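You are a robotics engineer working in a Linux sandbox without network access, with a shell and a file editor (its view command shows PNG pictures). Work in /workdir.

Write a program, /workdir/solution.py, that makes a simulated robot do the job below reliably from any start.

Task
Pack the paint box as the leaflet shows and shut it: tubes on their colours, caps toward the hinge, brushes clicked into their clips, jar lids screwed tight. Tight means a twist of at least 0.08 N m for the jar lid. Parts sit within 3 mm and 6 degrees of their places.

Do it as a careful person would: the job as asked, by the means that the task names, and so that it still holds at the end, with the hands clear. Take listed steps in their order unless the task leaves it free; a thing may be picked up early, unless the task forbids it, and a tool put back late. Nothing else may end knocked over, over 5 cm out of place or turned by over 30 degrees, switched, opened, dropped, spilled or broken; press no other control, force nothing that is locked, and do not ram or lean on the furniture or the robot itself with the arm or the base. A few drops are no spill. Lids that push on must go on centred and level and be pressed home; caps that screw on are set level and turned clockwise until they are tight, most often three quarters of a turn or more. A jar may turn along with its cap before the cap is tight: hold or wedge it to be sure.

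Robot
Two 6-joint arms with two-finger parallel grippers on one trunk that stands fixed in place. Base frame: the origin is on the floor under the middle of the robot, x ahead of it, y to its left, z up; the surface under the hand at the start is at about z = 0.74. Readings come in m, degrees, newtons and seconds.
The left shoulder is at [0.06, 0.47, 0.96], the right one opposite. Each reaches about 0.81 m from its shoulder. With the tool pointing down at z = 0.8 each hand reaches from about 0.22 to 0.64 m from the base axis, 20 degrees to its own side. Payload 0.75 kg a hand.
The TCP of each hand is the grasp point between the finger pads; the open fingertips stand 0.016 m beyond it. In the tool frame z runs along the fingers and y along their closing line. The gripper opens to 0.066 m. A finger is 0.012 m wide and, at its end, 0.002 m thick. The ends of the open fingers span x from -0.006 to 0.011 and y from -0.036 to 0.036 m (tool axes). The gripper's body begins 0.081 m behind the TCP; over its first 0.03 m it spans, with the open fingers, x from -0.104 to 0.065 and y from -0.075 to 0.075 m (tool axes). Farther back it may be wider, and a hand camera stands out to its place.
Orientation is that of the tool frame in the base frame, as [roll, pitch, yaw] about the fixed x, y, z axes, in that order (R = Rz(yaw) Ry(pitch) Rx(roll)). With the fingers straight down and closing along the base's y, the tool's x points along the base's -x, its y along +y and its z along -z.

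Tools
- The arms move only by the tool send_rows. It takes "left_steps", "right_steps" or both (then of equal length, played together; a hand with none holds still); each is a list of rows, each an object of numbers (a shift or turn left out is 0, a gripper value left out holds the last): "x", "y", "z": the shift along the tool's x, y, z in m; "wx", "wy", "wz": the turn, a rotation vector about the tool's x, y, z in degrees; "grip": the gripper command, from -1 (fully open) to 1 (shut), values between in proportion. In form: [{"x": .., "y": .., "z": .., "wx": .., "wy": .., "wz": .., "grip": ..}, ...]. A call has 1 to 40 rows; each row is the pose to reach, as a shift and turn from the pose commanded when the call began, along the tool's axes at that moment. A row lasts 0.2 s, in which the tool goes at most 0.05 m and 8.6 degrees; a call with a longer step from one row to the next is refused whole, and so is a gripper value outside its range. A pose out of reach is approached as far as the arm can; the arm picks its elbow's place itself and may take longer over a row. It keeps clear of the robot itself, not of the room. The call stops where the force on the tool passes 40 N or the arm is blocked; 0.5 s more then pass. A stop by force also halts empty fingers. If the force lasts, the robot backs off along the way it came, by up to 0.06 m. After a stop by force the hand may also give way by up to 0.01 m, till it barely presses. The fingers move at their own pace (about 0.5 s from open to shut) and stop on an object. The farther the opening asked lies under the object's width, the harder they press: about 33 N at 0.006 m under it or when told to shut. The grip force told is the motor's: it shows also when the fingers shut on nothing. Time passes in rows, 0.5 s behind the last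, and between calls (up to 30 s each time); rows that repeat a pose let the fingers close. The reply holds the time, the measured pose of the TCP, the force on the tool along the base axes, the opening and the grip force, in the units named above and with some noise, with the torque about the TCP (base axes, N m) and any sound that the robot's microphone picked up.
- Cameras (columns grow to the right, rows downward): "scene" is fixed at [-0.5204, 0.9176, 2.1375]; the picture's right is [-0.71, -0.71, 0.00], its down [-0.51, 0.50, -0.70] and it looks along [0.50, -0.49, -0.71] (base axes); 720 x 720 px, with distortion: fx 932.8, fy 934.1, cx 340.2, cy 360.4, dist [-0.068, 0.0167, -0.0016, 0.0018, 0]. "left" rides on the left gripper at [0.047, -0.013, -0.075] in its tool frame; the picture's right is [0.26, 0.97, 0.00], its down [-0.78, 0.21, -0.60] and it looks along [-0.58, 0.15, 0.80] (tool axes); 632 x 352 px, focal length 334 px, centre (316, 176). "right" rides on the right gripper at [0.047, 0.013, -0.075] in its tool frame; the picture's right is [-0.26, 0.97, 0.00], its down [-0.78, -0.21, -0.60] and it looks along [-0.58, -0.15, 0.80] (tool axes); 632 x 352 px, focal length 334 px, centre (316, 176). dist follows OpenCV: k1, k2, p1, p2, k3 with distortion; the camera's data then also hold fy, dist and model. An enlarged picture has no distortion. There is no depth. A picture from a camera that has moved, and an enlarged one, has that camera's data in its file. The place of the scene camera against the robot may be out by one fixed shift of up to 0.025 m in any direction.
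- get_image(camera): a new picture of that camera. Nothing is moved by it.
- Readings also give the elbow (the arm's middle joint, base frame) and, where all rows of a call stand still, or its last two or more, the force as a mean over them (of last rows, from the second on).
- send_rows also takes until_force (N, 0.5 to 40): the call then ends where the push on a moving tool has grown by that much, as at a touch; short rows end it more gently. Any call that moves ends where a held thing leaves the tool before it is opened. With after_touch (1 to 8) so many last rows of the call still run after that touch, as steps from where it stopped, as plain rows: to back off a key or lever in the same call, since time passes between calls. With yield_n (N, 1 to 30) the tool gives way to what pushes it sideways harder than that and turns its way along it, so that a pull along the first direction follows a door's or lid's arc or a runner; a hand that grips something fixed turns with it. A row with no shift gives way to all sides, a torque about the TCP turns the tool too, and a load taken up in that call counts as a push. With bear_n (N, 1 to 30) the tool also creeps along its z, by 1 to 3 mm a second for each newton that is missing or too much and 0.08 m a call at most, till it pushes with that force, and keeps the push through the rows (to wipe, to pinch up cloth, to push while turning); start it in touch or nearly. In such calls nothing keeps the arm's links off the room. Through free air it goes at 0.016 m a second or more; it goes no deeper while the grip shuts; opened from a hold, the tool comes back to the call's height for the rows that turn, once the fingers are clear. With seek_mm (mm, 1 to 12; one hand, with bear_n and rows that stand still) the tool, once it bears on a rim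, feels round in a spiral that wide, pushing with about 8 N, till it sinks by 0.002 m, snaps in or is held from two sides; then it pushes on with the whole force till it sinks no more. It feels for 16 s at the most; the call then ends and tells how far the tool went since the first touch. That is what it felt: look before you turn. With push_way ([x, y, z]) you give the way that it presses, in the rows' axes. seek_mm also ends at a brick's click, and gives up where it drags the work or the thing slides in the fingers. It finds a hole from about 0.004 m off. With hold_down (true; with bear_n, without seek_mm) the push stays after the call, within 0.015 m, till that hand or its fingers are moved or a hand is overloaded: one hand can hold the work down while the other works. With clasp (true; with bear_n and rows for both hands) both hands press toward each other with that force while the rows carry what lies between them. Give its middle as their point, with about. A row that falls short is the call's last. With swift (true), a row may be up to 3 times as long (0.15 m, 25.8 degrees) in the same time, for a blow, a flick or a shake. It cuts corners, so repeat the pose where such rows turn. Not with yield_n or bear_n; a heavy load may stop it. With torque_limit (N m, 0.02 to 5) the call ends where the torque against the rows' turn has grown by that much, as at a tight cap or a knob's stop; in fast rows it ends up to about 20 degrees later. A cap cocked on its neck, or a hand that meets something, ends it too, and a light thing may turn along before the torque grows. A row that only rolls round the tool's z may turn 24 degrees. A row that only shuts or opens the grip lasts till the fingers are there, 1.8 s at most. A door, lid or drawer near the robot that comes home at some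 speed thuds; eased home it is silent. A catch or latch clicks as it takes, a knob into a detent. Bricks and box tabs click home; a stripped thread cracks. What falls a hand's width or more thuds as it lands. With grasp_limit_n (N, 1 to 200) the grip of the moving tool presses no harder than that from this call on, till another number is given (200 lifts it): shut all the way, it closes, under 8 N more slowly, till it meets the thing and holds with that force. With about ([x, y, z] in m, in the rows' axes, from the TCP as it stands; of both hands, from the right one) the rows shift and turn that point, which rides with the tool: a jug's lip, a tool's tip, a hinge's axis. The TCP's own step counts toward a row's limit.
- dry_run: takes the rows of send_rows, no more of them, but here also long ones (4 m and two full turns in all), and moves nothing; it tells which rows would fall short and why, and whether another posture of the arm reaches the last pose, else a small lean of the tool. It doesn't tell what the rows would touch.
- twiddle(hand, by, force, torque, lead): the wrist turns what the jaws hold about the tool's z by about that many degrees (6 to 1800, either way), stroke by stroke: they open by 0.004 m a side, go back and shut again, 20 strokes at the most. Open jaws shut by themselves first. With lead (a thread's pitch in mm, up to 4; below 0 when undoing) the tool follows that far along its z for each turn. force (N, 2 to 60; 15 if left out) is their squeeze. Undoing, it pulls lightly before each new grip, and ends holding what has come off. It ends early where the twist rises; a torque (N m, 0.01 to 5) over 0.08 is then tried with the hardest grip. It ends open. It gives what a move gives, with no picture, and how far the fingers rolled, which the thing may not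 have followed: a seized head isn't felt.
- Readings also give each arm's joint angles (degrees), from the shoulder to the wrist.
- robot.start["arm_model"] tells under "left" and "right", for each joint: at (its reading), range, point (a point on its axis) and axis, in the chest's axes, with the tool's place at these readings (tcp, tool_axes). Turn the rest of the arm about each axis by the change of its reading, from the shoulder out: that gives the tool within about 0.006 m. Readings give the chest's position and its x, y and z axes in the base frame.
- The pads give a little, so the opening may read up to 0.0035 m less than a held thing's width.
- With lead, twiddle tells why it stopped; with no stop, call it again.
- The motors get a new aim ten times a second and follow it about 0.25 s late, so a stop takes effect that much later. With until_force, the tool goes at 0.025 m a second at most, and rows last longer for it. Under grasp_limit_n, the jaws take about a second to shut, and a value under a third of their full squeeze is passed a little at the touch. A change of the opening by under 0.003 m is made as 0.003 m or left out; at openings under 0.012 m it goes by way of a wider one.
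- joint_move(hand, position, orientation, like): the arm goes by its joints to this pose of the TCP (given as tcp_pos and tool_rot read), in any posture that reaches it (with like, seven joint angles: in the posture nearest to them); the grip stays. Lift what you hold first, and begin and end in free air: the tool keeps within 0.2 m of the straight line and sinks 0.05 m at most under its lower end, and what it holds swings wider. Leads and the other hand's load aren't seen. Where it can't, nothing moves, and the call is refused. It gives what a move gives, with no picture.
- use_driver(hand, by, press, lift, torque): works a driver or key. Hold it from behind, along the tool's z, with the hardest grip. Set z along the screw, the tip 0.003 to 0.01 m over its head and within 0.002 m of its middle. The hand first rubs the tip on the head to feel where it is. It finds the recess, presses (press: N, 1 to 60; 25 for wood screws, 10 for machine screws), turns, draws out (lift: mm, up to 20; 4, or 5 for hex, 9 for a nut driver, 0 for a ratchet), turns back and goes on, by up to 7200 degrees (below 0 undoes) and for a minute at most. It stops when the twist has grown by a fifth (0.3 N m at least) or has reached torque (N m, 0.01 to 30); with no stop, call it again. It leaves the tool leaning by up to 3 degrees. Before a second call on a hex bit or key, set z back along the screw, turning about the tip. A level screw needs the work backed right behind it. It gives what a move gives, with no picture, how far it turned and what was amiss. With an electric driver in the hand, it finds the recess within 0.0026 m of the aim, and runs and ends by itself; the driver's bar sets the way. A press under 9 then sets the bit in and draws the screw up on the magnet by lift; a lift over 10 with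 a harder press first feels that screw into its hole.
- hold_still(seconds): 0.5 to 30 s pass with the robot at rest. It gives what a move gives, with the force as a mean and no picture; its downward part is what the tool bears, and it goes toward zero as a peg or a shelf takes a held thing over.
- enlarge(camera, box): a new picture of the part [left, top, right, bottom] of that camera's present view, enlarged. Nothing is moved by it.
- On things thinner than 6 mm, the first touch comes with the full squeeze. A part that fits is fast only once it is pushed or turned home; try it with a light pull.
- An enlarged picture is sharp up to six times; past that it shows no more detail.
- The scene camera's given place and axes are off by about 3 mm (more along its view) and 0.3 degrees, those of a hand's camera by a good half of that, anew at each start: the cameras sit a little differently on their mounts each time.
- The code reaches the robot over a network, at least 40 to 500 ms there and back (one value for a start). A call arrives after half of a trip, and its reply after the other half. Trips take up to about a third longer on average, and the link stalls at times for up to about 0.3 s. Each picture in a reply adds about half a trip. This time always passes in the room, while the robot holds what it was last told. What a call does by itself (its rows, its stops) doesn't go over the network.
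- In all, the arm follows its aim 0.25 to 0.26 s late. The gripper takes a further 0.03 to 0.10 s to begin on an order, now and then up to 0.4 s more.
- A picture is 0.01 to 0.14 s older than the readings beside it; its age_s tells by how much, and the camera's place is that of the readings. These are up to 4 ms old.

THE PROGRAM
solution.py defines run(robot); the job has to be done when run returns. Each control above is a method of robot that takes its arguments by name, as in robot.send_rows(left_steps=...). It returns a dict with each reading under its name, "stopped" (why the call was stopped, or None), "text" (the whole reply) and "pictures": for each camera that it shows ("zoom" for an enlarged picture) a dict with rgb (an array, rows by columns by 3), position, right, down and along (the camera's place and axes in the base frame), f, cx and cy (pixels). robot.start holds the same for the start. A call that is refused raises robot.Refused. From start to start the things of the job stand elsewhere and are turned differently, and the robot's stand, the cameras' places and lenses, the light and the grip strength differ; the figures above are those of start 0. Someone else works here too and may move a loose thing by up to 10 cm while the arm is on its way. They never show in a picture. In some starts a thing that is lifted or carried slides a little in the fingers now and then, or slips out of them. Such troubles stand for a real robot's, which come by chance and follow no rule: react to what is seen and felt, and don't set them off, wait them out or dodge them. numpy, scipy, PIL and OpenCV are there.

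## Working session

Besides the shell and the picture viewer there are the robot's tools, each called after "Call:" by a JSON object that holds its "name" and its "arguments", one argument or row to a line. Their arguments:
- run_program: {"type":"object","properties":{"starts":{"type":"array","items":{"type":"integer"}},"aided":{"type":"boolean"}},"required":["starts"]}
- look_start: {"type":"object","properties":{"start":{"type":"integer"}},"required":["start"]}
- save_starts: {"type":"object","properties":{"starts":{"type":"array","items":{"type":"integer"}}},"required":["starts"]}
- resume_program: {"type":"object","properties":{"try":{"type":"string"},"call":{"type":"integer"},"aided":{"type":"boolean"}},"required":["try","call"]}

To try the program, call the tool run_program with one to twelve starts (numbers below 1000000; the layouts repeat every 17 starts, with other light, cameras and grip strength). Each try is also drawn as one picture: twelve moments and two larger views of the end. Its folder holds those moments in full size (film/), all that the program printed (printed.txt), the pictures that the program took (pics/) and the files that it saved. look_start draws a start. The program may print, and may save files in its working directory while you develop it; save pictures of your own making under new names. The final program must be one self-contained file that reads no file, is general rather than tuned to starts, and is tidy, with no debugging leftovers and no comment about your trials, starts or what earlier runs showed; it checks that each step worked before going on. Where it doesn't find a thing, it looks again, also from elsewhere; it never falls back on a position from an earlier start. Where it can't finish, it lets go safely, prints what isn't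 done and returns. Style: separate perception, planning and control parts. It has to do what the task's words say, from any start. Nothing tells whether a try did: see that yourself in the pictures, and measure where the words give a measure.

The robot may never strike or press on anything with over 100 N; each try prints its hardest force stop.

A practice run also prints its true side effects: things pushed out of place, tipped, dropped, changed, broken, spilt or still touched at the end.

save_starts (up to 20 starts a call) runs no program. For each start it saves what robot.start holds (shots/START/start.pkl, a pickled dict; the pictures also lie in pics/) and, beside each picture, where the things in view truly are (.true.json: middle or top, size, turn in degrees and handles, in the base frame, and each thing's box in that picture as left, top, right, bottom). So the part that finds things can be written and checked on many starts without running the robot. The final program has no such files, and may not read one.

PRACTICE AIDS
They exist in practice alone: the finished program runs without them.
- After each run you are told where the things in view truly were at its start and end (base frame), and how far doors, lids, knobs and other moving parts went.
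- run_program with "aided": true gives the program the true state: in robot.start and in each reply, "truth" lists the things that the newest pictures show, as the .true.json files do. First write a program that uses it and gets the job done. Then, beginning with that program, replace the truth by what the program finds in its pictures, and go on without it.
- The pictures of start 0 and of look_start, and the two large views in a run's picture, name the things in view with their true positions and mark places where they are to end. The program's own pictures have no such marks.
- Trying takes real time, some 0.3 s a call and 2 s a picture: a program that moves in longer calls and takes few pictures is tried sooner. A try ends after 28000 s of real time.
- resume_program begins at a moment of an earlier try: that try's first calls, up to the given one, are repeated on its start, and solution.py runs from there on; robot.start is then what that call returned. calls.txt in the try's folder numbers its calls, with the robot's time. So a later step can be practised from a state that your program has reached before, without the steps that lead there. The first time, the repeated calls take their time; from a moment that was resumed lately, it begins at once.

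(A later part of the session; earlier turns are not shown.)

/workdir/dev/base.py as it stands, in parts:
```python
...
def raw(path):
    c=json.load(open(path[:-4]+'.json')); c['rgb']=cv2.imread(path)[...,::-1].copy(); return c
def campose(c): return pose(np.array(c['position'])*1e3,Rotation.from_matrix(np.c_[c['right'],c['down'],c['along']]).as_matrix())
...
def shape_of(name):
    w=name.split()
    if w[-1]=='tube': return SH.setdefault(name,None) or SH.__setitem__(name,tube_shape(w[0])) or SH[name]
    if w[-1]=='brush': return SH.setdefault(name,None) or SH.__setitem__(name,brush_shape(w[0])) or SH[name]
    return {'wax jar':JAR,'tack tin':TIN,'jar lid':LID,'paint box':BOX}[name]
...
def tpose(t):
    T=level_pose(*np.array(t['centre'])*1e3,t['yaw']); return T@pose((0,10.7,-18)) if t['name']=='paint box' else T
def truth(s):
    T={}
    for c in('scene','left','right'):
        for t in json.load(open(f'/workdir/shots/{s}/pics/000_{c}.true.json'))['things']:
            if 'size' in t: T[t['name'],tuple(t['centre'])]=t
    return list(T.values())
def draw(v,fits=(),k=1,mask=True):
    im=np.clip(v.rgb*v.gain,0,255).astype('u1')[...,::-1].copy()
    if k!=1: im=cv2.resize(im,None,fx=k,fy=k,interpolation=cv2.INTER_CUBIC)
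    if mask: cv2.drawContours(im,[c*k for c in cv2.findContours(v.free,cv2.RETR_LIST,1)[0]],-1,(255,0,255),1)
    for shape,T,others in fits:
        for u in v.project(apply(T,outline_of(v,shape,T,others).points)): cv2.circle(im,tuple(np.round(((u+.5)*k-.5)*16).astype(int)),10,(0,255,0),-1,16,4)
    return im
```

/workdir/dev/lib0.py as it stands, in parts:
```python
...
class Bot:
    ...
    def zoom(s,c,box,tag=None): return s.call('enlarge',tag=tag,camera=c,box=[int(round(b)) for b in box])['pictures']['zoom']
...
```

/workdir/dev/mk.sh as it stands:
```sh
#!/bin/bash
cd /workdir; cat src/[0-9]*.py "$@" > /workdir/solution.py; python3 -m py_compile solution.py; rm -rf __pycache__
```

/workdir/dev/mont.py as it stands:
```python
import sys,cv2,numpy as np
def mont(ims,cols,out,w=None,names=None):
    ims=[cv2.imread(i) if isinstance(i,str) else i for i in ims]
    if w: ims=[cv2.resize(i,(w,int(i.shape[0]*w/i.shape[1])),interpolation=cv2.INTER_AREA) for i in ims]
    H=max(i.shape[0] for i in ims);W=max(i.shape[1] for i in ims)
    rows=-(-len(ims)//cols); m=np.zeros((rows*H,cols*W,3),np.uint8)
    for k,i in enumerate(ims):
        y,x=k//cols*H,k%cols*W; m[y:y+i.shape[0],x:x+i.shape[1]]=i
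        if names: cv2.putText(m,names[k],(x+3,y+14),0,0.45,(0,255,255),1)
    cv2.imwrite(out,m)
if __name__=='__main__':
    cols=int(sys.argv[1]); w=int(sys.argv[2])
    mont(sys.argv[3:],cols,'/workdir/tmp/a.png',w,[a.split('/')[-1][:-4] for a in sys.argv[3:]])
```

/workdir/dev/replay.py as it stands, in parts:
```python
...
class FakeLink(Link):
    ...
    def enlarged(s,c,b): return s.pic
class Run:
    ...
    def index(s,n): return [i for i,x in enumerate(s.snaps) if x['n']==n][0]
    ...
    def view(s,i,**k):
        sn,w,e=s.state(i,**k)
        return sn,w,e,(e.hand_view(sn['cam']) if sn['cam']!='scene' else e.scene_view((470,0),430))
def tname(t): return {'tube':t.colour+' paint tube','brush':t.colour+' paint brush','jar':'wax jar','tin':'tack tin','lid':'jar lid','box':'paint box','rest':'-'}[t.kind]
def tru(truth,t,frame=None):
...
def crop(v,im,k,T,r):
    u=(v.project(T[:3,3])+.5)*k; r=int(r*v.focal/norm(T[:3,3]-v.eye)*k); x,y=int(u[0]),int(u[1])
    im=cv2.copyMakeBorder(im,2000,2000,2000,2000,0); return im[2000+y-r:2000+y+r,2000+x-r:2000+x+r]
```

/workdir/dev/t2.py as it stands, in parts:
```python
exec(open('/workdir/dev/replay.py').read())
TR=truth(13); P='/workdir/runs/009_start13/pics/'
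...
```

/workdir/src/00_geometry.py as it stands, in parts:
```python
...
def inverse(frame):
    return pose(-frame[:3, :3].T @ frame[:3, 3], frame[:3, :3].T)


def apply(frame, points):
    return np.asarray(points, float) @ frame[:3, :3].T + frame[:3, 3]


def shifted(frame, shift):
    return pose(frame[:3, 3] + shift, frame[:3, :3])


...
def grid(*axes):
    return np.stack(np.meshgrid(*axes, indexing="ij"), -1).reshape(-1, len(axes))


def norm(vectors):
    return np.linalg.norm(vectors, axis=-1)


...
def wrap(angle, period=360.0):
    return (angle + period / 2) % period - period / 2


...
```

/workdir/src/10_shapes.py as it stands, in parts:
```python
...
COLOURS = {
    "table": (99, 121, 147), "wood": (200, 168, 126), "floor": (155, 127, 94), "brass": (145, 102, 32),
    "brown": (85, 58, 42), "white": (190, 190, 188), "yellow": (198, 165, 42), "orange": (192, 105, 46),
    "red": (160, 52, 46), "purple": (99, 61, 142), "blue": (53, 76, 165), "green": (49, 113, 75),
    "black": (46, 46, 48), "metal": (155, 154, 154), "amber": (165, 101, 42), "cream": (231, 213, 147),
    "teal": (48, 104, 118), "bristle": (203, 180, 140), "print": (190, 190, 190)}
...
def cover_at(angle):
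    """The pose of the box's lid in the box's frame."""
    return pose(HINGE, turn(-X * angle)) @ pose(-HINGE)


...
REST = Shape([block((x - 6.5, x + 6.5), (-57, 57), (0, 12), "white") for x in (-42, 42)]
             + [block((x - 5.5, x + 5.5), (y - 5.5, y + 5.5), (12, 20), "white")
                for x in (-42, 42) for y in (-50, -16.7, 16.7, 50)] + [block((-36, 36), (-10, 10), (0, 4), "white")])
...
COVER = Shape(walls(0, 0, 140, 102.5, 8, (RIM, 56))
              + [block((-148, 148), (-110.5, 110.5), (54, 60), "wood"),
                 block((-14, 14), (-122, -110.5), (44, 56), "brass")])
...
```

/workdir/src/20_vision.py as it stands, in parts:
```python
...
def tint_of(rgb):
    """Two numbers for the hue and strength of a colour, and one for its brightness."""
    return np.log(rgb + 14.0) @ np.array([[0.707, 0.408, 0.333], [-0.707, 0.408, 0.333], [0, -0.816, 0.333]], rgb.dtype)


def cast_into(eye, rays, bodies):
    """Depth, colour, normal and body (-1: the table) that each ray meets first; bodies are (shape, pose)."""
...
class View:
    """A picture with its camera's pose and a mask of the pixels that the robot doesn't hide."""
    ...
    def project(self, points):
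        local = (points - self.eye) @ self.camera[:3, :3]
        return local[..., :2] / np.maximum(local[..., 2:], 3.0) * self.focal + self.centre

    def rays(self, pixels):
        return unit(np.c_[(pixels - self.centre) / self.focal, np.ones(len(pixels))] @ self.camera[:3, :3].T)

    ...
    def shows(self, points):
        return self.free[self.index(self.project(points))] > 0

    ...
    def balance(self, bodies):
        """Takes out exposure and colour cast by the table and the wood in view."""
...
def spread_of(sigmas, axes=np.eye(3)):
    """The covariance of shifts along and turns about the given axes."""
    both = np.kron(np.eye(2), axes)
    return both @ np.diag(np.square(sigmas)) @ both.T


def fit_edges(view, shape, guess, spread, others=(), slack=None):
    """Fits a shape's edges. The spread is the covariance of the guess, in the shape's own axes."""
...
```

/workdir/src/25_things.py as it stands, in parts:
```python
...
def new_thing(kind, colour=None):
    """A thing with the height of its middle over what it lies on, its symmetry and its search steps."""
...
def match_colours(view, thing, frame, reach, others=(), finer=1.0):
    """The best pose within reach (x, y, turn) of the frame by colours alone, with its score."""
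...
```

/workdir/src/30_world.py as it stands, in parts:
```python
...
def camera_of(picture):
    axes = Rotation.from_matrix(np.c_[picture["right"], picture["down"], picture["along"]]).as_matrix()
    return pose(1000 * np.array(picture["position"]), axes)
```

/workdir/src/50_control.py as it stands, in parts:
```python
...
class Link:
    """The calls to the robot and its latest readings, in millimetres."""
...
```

View /workdir/tmp/a.png

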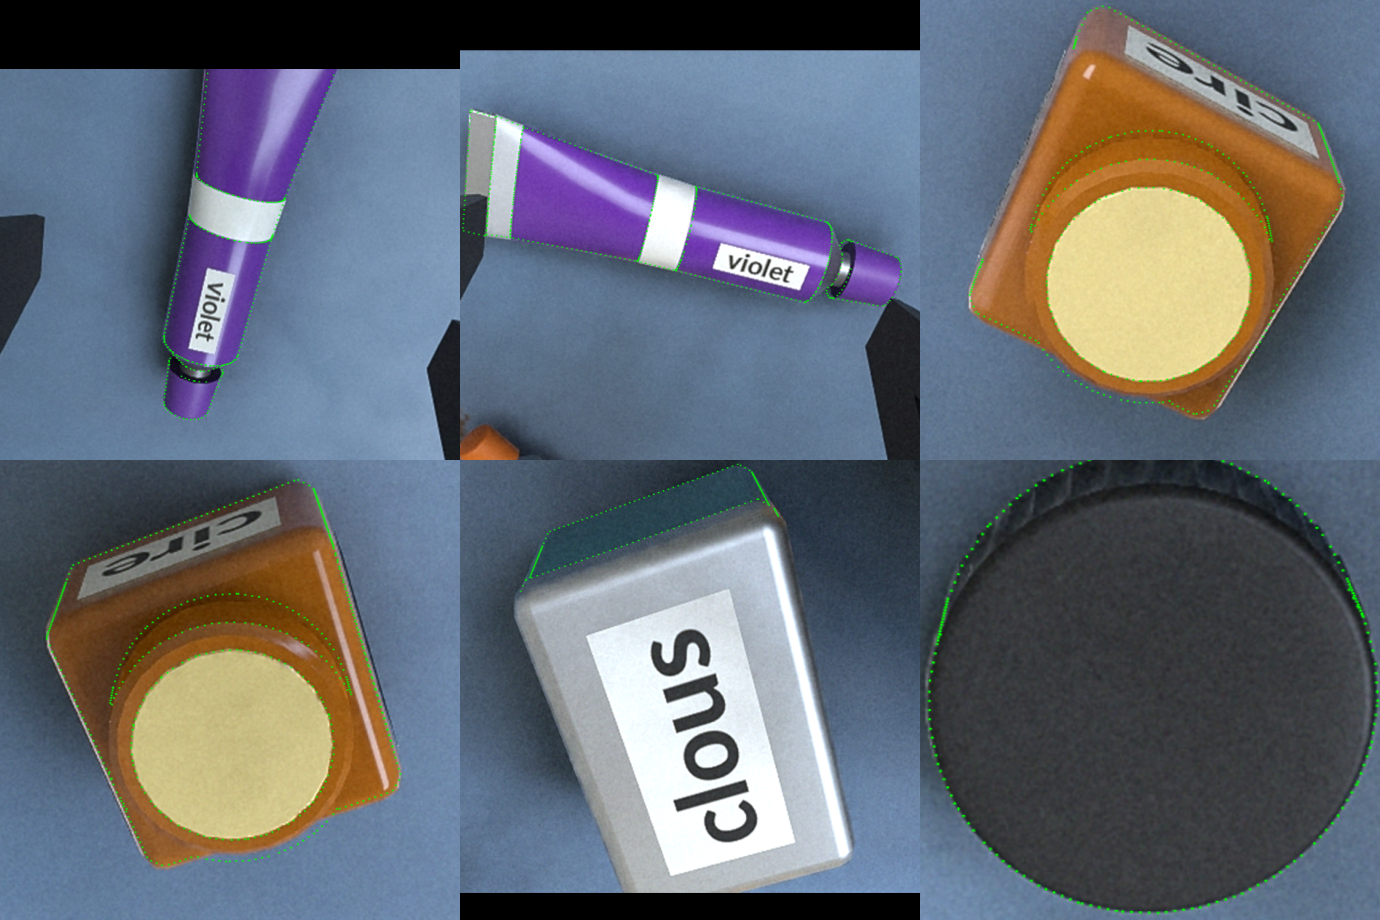

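```bash
cd /workdir && P=runs/017_start12/pics; Q=runs/016_start12/pics; python3 dev/mont.py 2 632 $P/014_right.png $P/017_right.png $P/020_right.png $P/025_right.png $P/044_right.png $P/048_right.png $Q/016_right.png $Q/020_right.png
```

```text
(no output)
```

View /workdir/tmp/a.png

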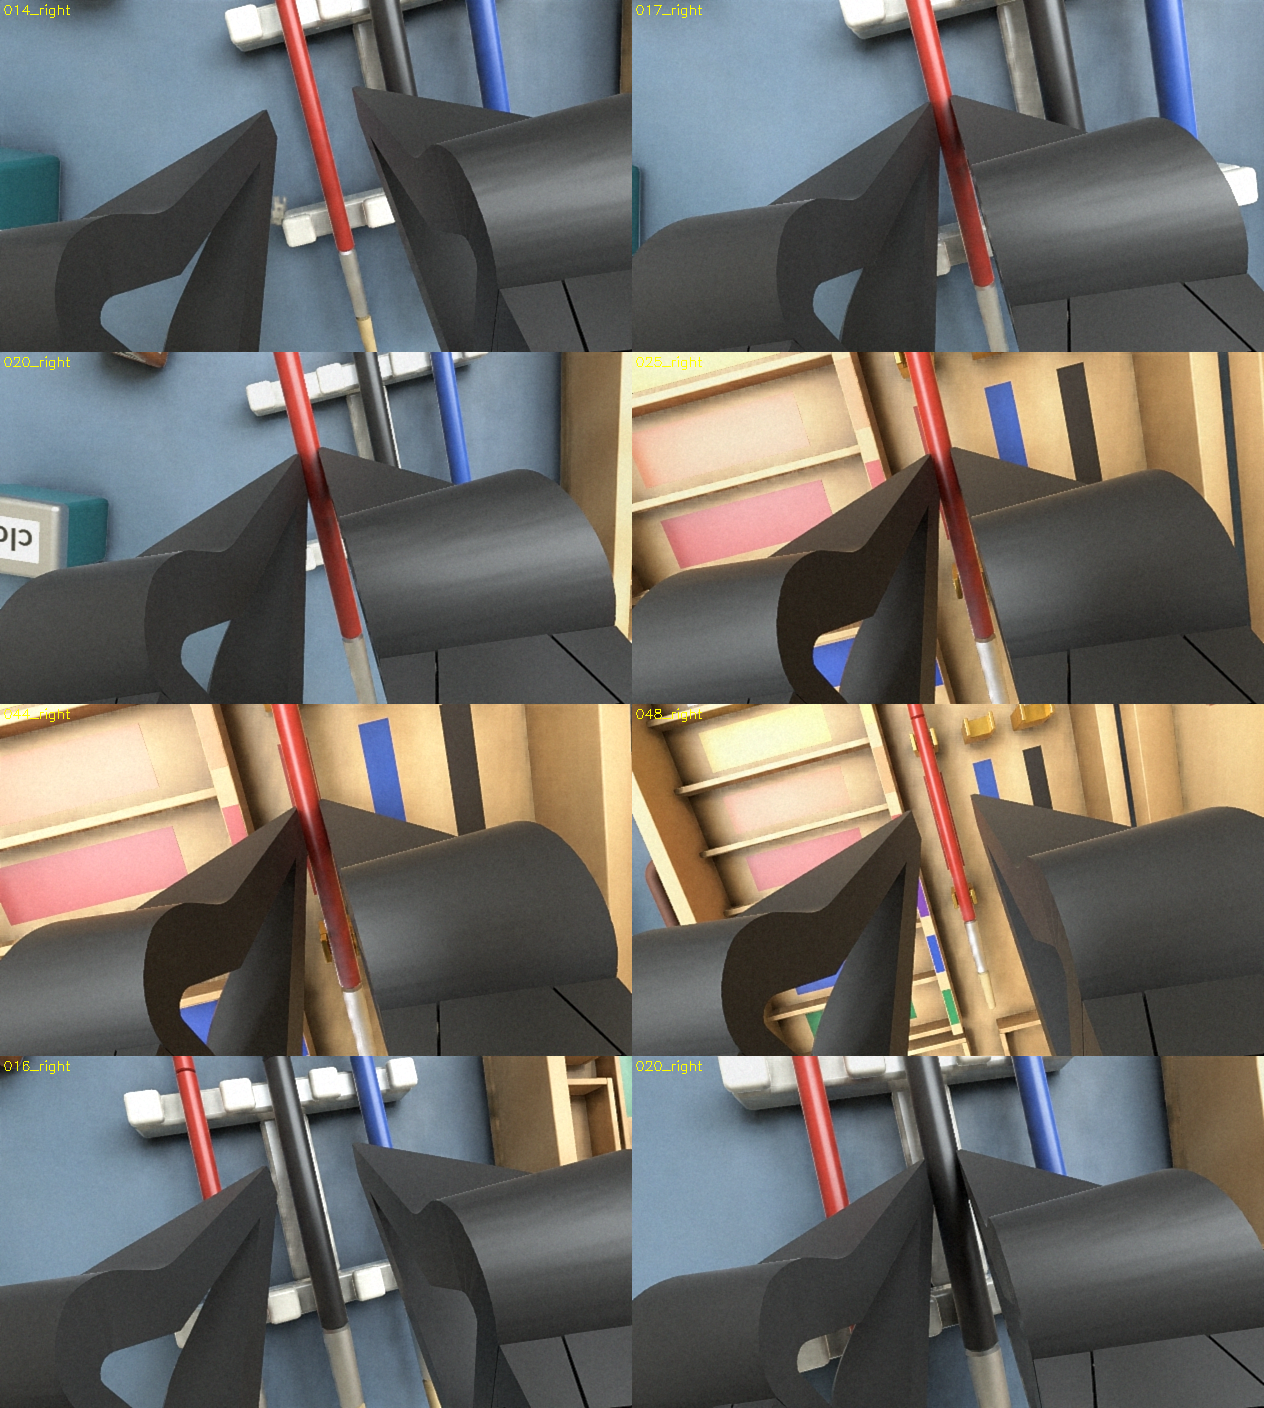

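```bash
cd /workdir && cat > dev/t3.py <<'E'
exec(open('/workdir/dev/replay.py').read())
import collections
S=collections.defaultdict(list)
def sample(v,TR,tag):
    bodies=[(shape_of(x['name']),tpose(x)) for x in TR]
    bx=[tpose(x) for x in TR if x['name']=='paint box']
    if bx: bodies.append((COVER,bx[0]@cover_at(105)))
    for i,x in enumerate(TR):
        if x['name']=='paint box': continue
        sh,T=bodies[i]; oth=bodies[:i]+bodies[i+1:]
        if not v.shows(T[:3,3]): continue
        f=fit_edges(v,sh,T,spread_of((4,4,1,.5,.5,3)),oth,(3,3,3))
        if f.support<.6 and 'tin' not in x['name'] or f.count<15: continue
        T=f.pose if 'tin' not in x['name'] else T
        u=v.project(T[:3,3]); r=sh.radius*v.focal/norm(T[:3,3]-v.eye); n=int(2*r)+1
        px=np.round(grid(np.arange(n),np.arange(n))+u-r); d,c,nr,b=cast_into(v.eye,v.rays(px),[(sh,T)]+oth)
        for k in set(c[b==0]):
            m=ndimage.binary_erosion(((b==0)&(c==k)&(v.free[v.index(px)]>0)).reshape(n,n)).ravel()
            if m.sum()>8: S[x['name'].split()[-1],list(COLOURS)[k]].append(np.median(v.rgb[v.index(px[m])]*v.gain,0))
for name in sys.argv[1:]:
    r=Run(name)
    for i,sn in enumerate(r.snaps):
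        if sn['cam']=='scene' or sn['n']<10: continue
        sn,w,e,v=r.view(i,final_cal=True,blank=True); sample(v,sn['truth'],name)
for k in sorted(S):
    a=np.array(S[k]); t=tint_of(a); p=tint_of(np.array(COLOURS[k[1]],float)); h=wrap(np.degrees(np.arctan2(t[:,1],t[:,0])-np.arctan2(p[1],p[0])))
    q=lambda x:np.percentile(x,[0,50,100])
    print(f'{k[0]:6}{k[1]:8}{len(a):3}',np.median(a,0).astype(int),'hue0 %4.0f'%np.degrees(np.arctan2(p[1],p[0])),q(h).astype(int),'str %.2f'%norm(p[:2]),q(norm(t[:,:2])),'br',q(t[:,2]-p[2]))
E
python3 dev/t3.py 020_start12 020_start6
```

```text
brush black     7 [54 59 66] hue0  -90 [-31 -25  -3] str 0.03 [0.03 0.08 0.13] br [-0.06  0.2   0.32]
brush blue      8 [ 64  91 172] hue0 -107 [-3 -3 -1] str 0.71 [0.53 0.64 0.67] br [-0.22  0.12  0.23]
brush bristle  12 [194 179 145] hue0   71 [1 3 6] str 0.25 [0.19 0.2  0.22] br [-0.04 -0.    0.08]
brush metal    13 [145 148 148] hue0   30 [-179 -143  174] str 0.00 [0.   0.02 0.12] br [-0.1  -0.04  0.13]
brush red       6 [166  64  60] hue0   35 [-5 -2 -1] str 0.83 [0.54 0.68 0.71] br [-0.04  0.14  0.29]
jar   amber    11 [134  87  41] hue0   68 [-14  -3   0] str 0.83 [0.31 0.68 0.85] br [-0.21 -0.09 -0.06]
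jar   cream    11 [227 216 162] hue0   80 [ 0  2 69] str 0.32 [0.03 0.24 0.31] br [-0.08  0.03  0.13]
jar   print    10 [104 103 103] hue0  -63 [-91 116 161] str 0.00 [0.   0.01 0.09] br [-0.7  -0.55 -0.28]
lid   black     9 [71 76 82] hue0  -90 [-27 -20 -15] str 0.03 [0.07 0.08 0.11] br [0.18 0.4  0.59]
tin   metal     5 [147 147 145] hue0   30 [-146   66   91] str 0.00 [0.01 0.02 0.08] br [-0.13 -0.05  0.36]
tin   print     5 [220 227 235] hue0  -63 [-166  -68  -43] str 0.00 [0.01 0.02 0.09] br [0.1  0.18 0.2 ]
tin   teal      5 [36 58 68] hue0 -142 [0 4 7] str 0.58 [0.36 0.48 0.56] br [-0.67 -0.39 -0.02]
tube  blue      5 [ 57  78 170] hue0 -107 [-3  0  1] str 0.71 [0.48 0.74 0.79] br [-0.04  0.01  0.33]
tube  green     7 [ 49 123  87] hue0  180 [1 6 9] str 0.50 [0.37 0.54 0.56] br [-0.11  0.08  0.27]
tube  metal    48 [120 125 129] hue0   30 [-174 -137  169] str 0.00 [0.   0.05 0.35] br [-0.93 -0.19  0.29]
tube  orange    6 [177 104  41] hue0   64 [-1  3  4] str 0.87 [0.74 0.88 0.96] br [-0.26 -0.05  0.17]
tube  print    49 [189 193 196] hue0  -63 [-109  -31  169] str 0.00 [0.01 0.08 0.54] br [-0.63  0.01  0.4 ]
tube  purple   11 [ 99  59 147] hue0  -56 [-20  -2   0] str 0.52 [0.25 0.53 0.57] br [-0.43  0.01  0.52]
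tube  red      10 [176  59  54] hue0   35 [-10  -2   0] str 0.83 [0.4  0.82 0.9 ] br [0.03 0.1  0.68]
tube  white    54 [199 196 203] hue0   90 [-179  159  179] str 0.01 [0.   0.04 0.09] br [-0.19  0.04  0.43]
tube  yellow    6 [201 192  65] hue0   83 [1 3 7] str 1.02 [0.64 0.78 1.02] br [-0.04  0.16  0.23]
```

```bash
cd /workdir && cat > dev/r0.py <<'E'
def run(robot):
    l=Link(robot); c=robot.start['pictures']['scene']; v=View(c,camera_of(c))
    for t in robot.start['truth']:
        if t['name'] in('tack tin','wax jar','black paint brush'):
            u=v.project(np.array(t['centre'])*1e3); l.enlarged('scene',np.r_[u-60,u+60])
E
dev/mk.sh dev/r0.py
```

```text
(no output)
```

Call:
{"name": "run_program", "arguments": {
  "starts": [12],
  "aided": true
}}

```text
start 12: the program ran to its end; ended at 1 s after 4 calls; force stops 0; side effects: none; picture: runs/021_start12/film.png
truly, at the start (base frame, m): paint box middle [0.365, 0.074, 0.758], turned -88.0 degrees; white paint tube middle [0.475, 0.276, 0.749], turned 85.0 degrees; yellow paint tube middle [0.418, 0.38, 0.749], turned 34.0 degrees; orange paint tube middle [0.67, 0.205, 0.749], turned 138.0 degrees; red paint tube middle [0.273, 0.345, 0.749], turned 79.0 degrees; purple paint tube middle [0.316, 0.284, 0.749], turned 91.0 degrees; blue paint tube middle [0.37, 0.542, 0.749], turned 99.0 degrees; green paint tube middle [0.27, 0.489, 0.749], turned 177.0 degrees; wax jar middle [0.538, -0.27, 0.758], turned -81.0 degrees; wax jar middle [0.32, -0.278, 0.758], turned -111.0 degrees; tack tin middle [0.412, -0.335, 0.759], turned 166.0 degrees; red paint brush middle [0.397, -0.199, 0.756], turned 9.0 degrees; blue paint brush middle [0.386, -0.133, 0.756], turned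 9.0 degrees; black paint brush middle [0.392, -0.166, 0.757], turned 9.0 degrees; jar lid middle [0.285, -0.334, 0.745], turned 3.0 degrees; jar lid middle [0.241, -0.255, 0.745], turned 28.0 degrees
truly, at the end (base frame, m): paint box middle [0.365, 0.074, 0.758], turned -88.0 degrees; white paint tube middle [0.475, 0.276, 0.749], turned 85.0 degrees; yellow paint tube middle [0.418, 0.38, 0.749], turned 34.0 degrees; orange paint tube middle [0.67, 0.205, 0.749], turned 138.0 degrees; red paint tube middle [0.273, 0.345, 0.749], turned 79.0 degrees; purple paint tube middle [0.316, 0.284, 0.749], turned 91.0 degrees; blue paint tube middle [0.37, 0.542, 0.749], turned 99.0 degrees; green paint tube middle [0.27, 0.489, 0.749], turned 177.0 degrees; wax jar middle [0.538, -0.27, 0.758], turned -81.0 degrees; wax jar middle [0.32, -0.278, 0.758], turned -111.0 degrees; tack tin middle [0.412, -0.335, 0.759], turned 166.0 degrees; red paint brush middle [0.397, -0.199, 0.756], turned 9.0 degrees; blue paint brush middle [0.386, -0.133, 0.756], turned 9.0 degrees; black paint brush middle [0.392, -0.166, 0.757], turned 9.0 degrees; jar lid middle [0.285, -0.334, 0.745], turned 3.0 degrees; jar lid middle [0.241, -0.255, 0.745], turned 28.0 degrees
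```

```bash
cd /workdir && cat > dev/t4.py <<'E'
exec(open('/workdir/dev/replay.py').read())
TR=truth(12); ims=[]
def wire(v,im,k,shape,T):
    for a,b,n1,n2 in shape.edges:
        s=apply(inverse(T),v.eye)-a; f1,f2=s@n1>0,s@n2>0
        if f1!=f2 or f1 and n1@n2<.5:
            for u in v.project(apply(T,np.linspace(a,b,max(2,int(norm(b-a)/1.5))))): cv2.circle(im,tuple(np.round(((u+.5)*k-.5)*16).astype(int)),12,(0,255,0),-1,16,4)
    return im
for f in sorted(glob.glob('/workdir/runs/021_start12/pics/*zoom.png')):
    c=raw(f); v=View(c,campose(c)); v.balance([])
    x=min([x for x in TR if x['name'] in('tack tin','wax jar','black paint brush')],key=lambda x:norm(v.project(np.array(x['centre'])*1e3)-v.size/2))
    kind=x['name'].split()[-1]; t=new_thing(kind,'black'); T=tpose(x)
    sc,T=match_colours(v,t,T,(30,30,0)); sc,T=match_colours(v,t,T,np.array(t.steps)*(1.01,1.01,0),finer=1/3)
    for sl in((3,3,0),None): T=fit_edges(v,t.shape,T,spread_of((8,8,.1,.1,.1,.3)),(),sl).pose
    im=draw(v,[],3,False); sh=t.shape
    if kind=='brush': sh=REST; T=shifted(T,-Z*17.5)
    ims.append(cv2.resize(crop(v,wire(v,im,3,sh,T),3,T,sh.radius*1.15),(600,600),interpolation=cv2.INTER_AREA))
mont(ims,2,'/workdir/tmp/a.png')
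E
python3 dev/t4.py
```

```text
(no output)
```

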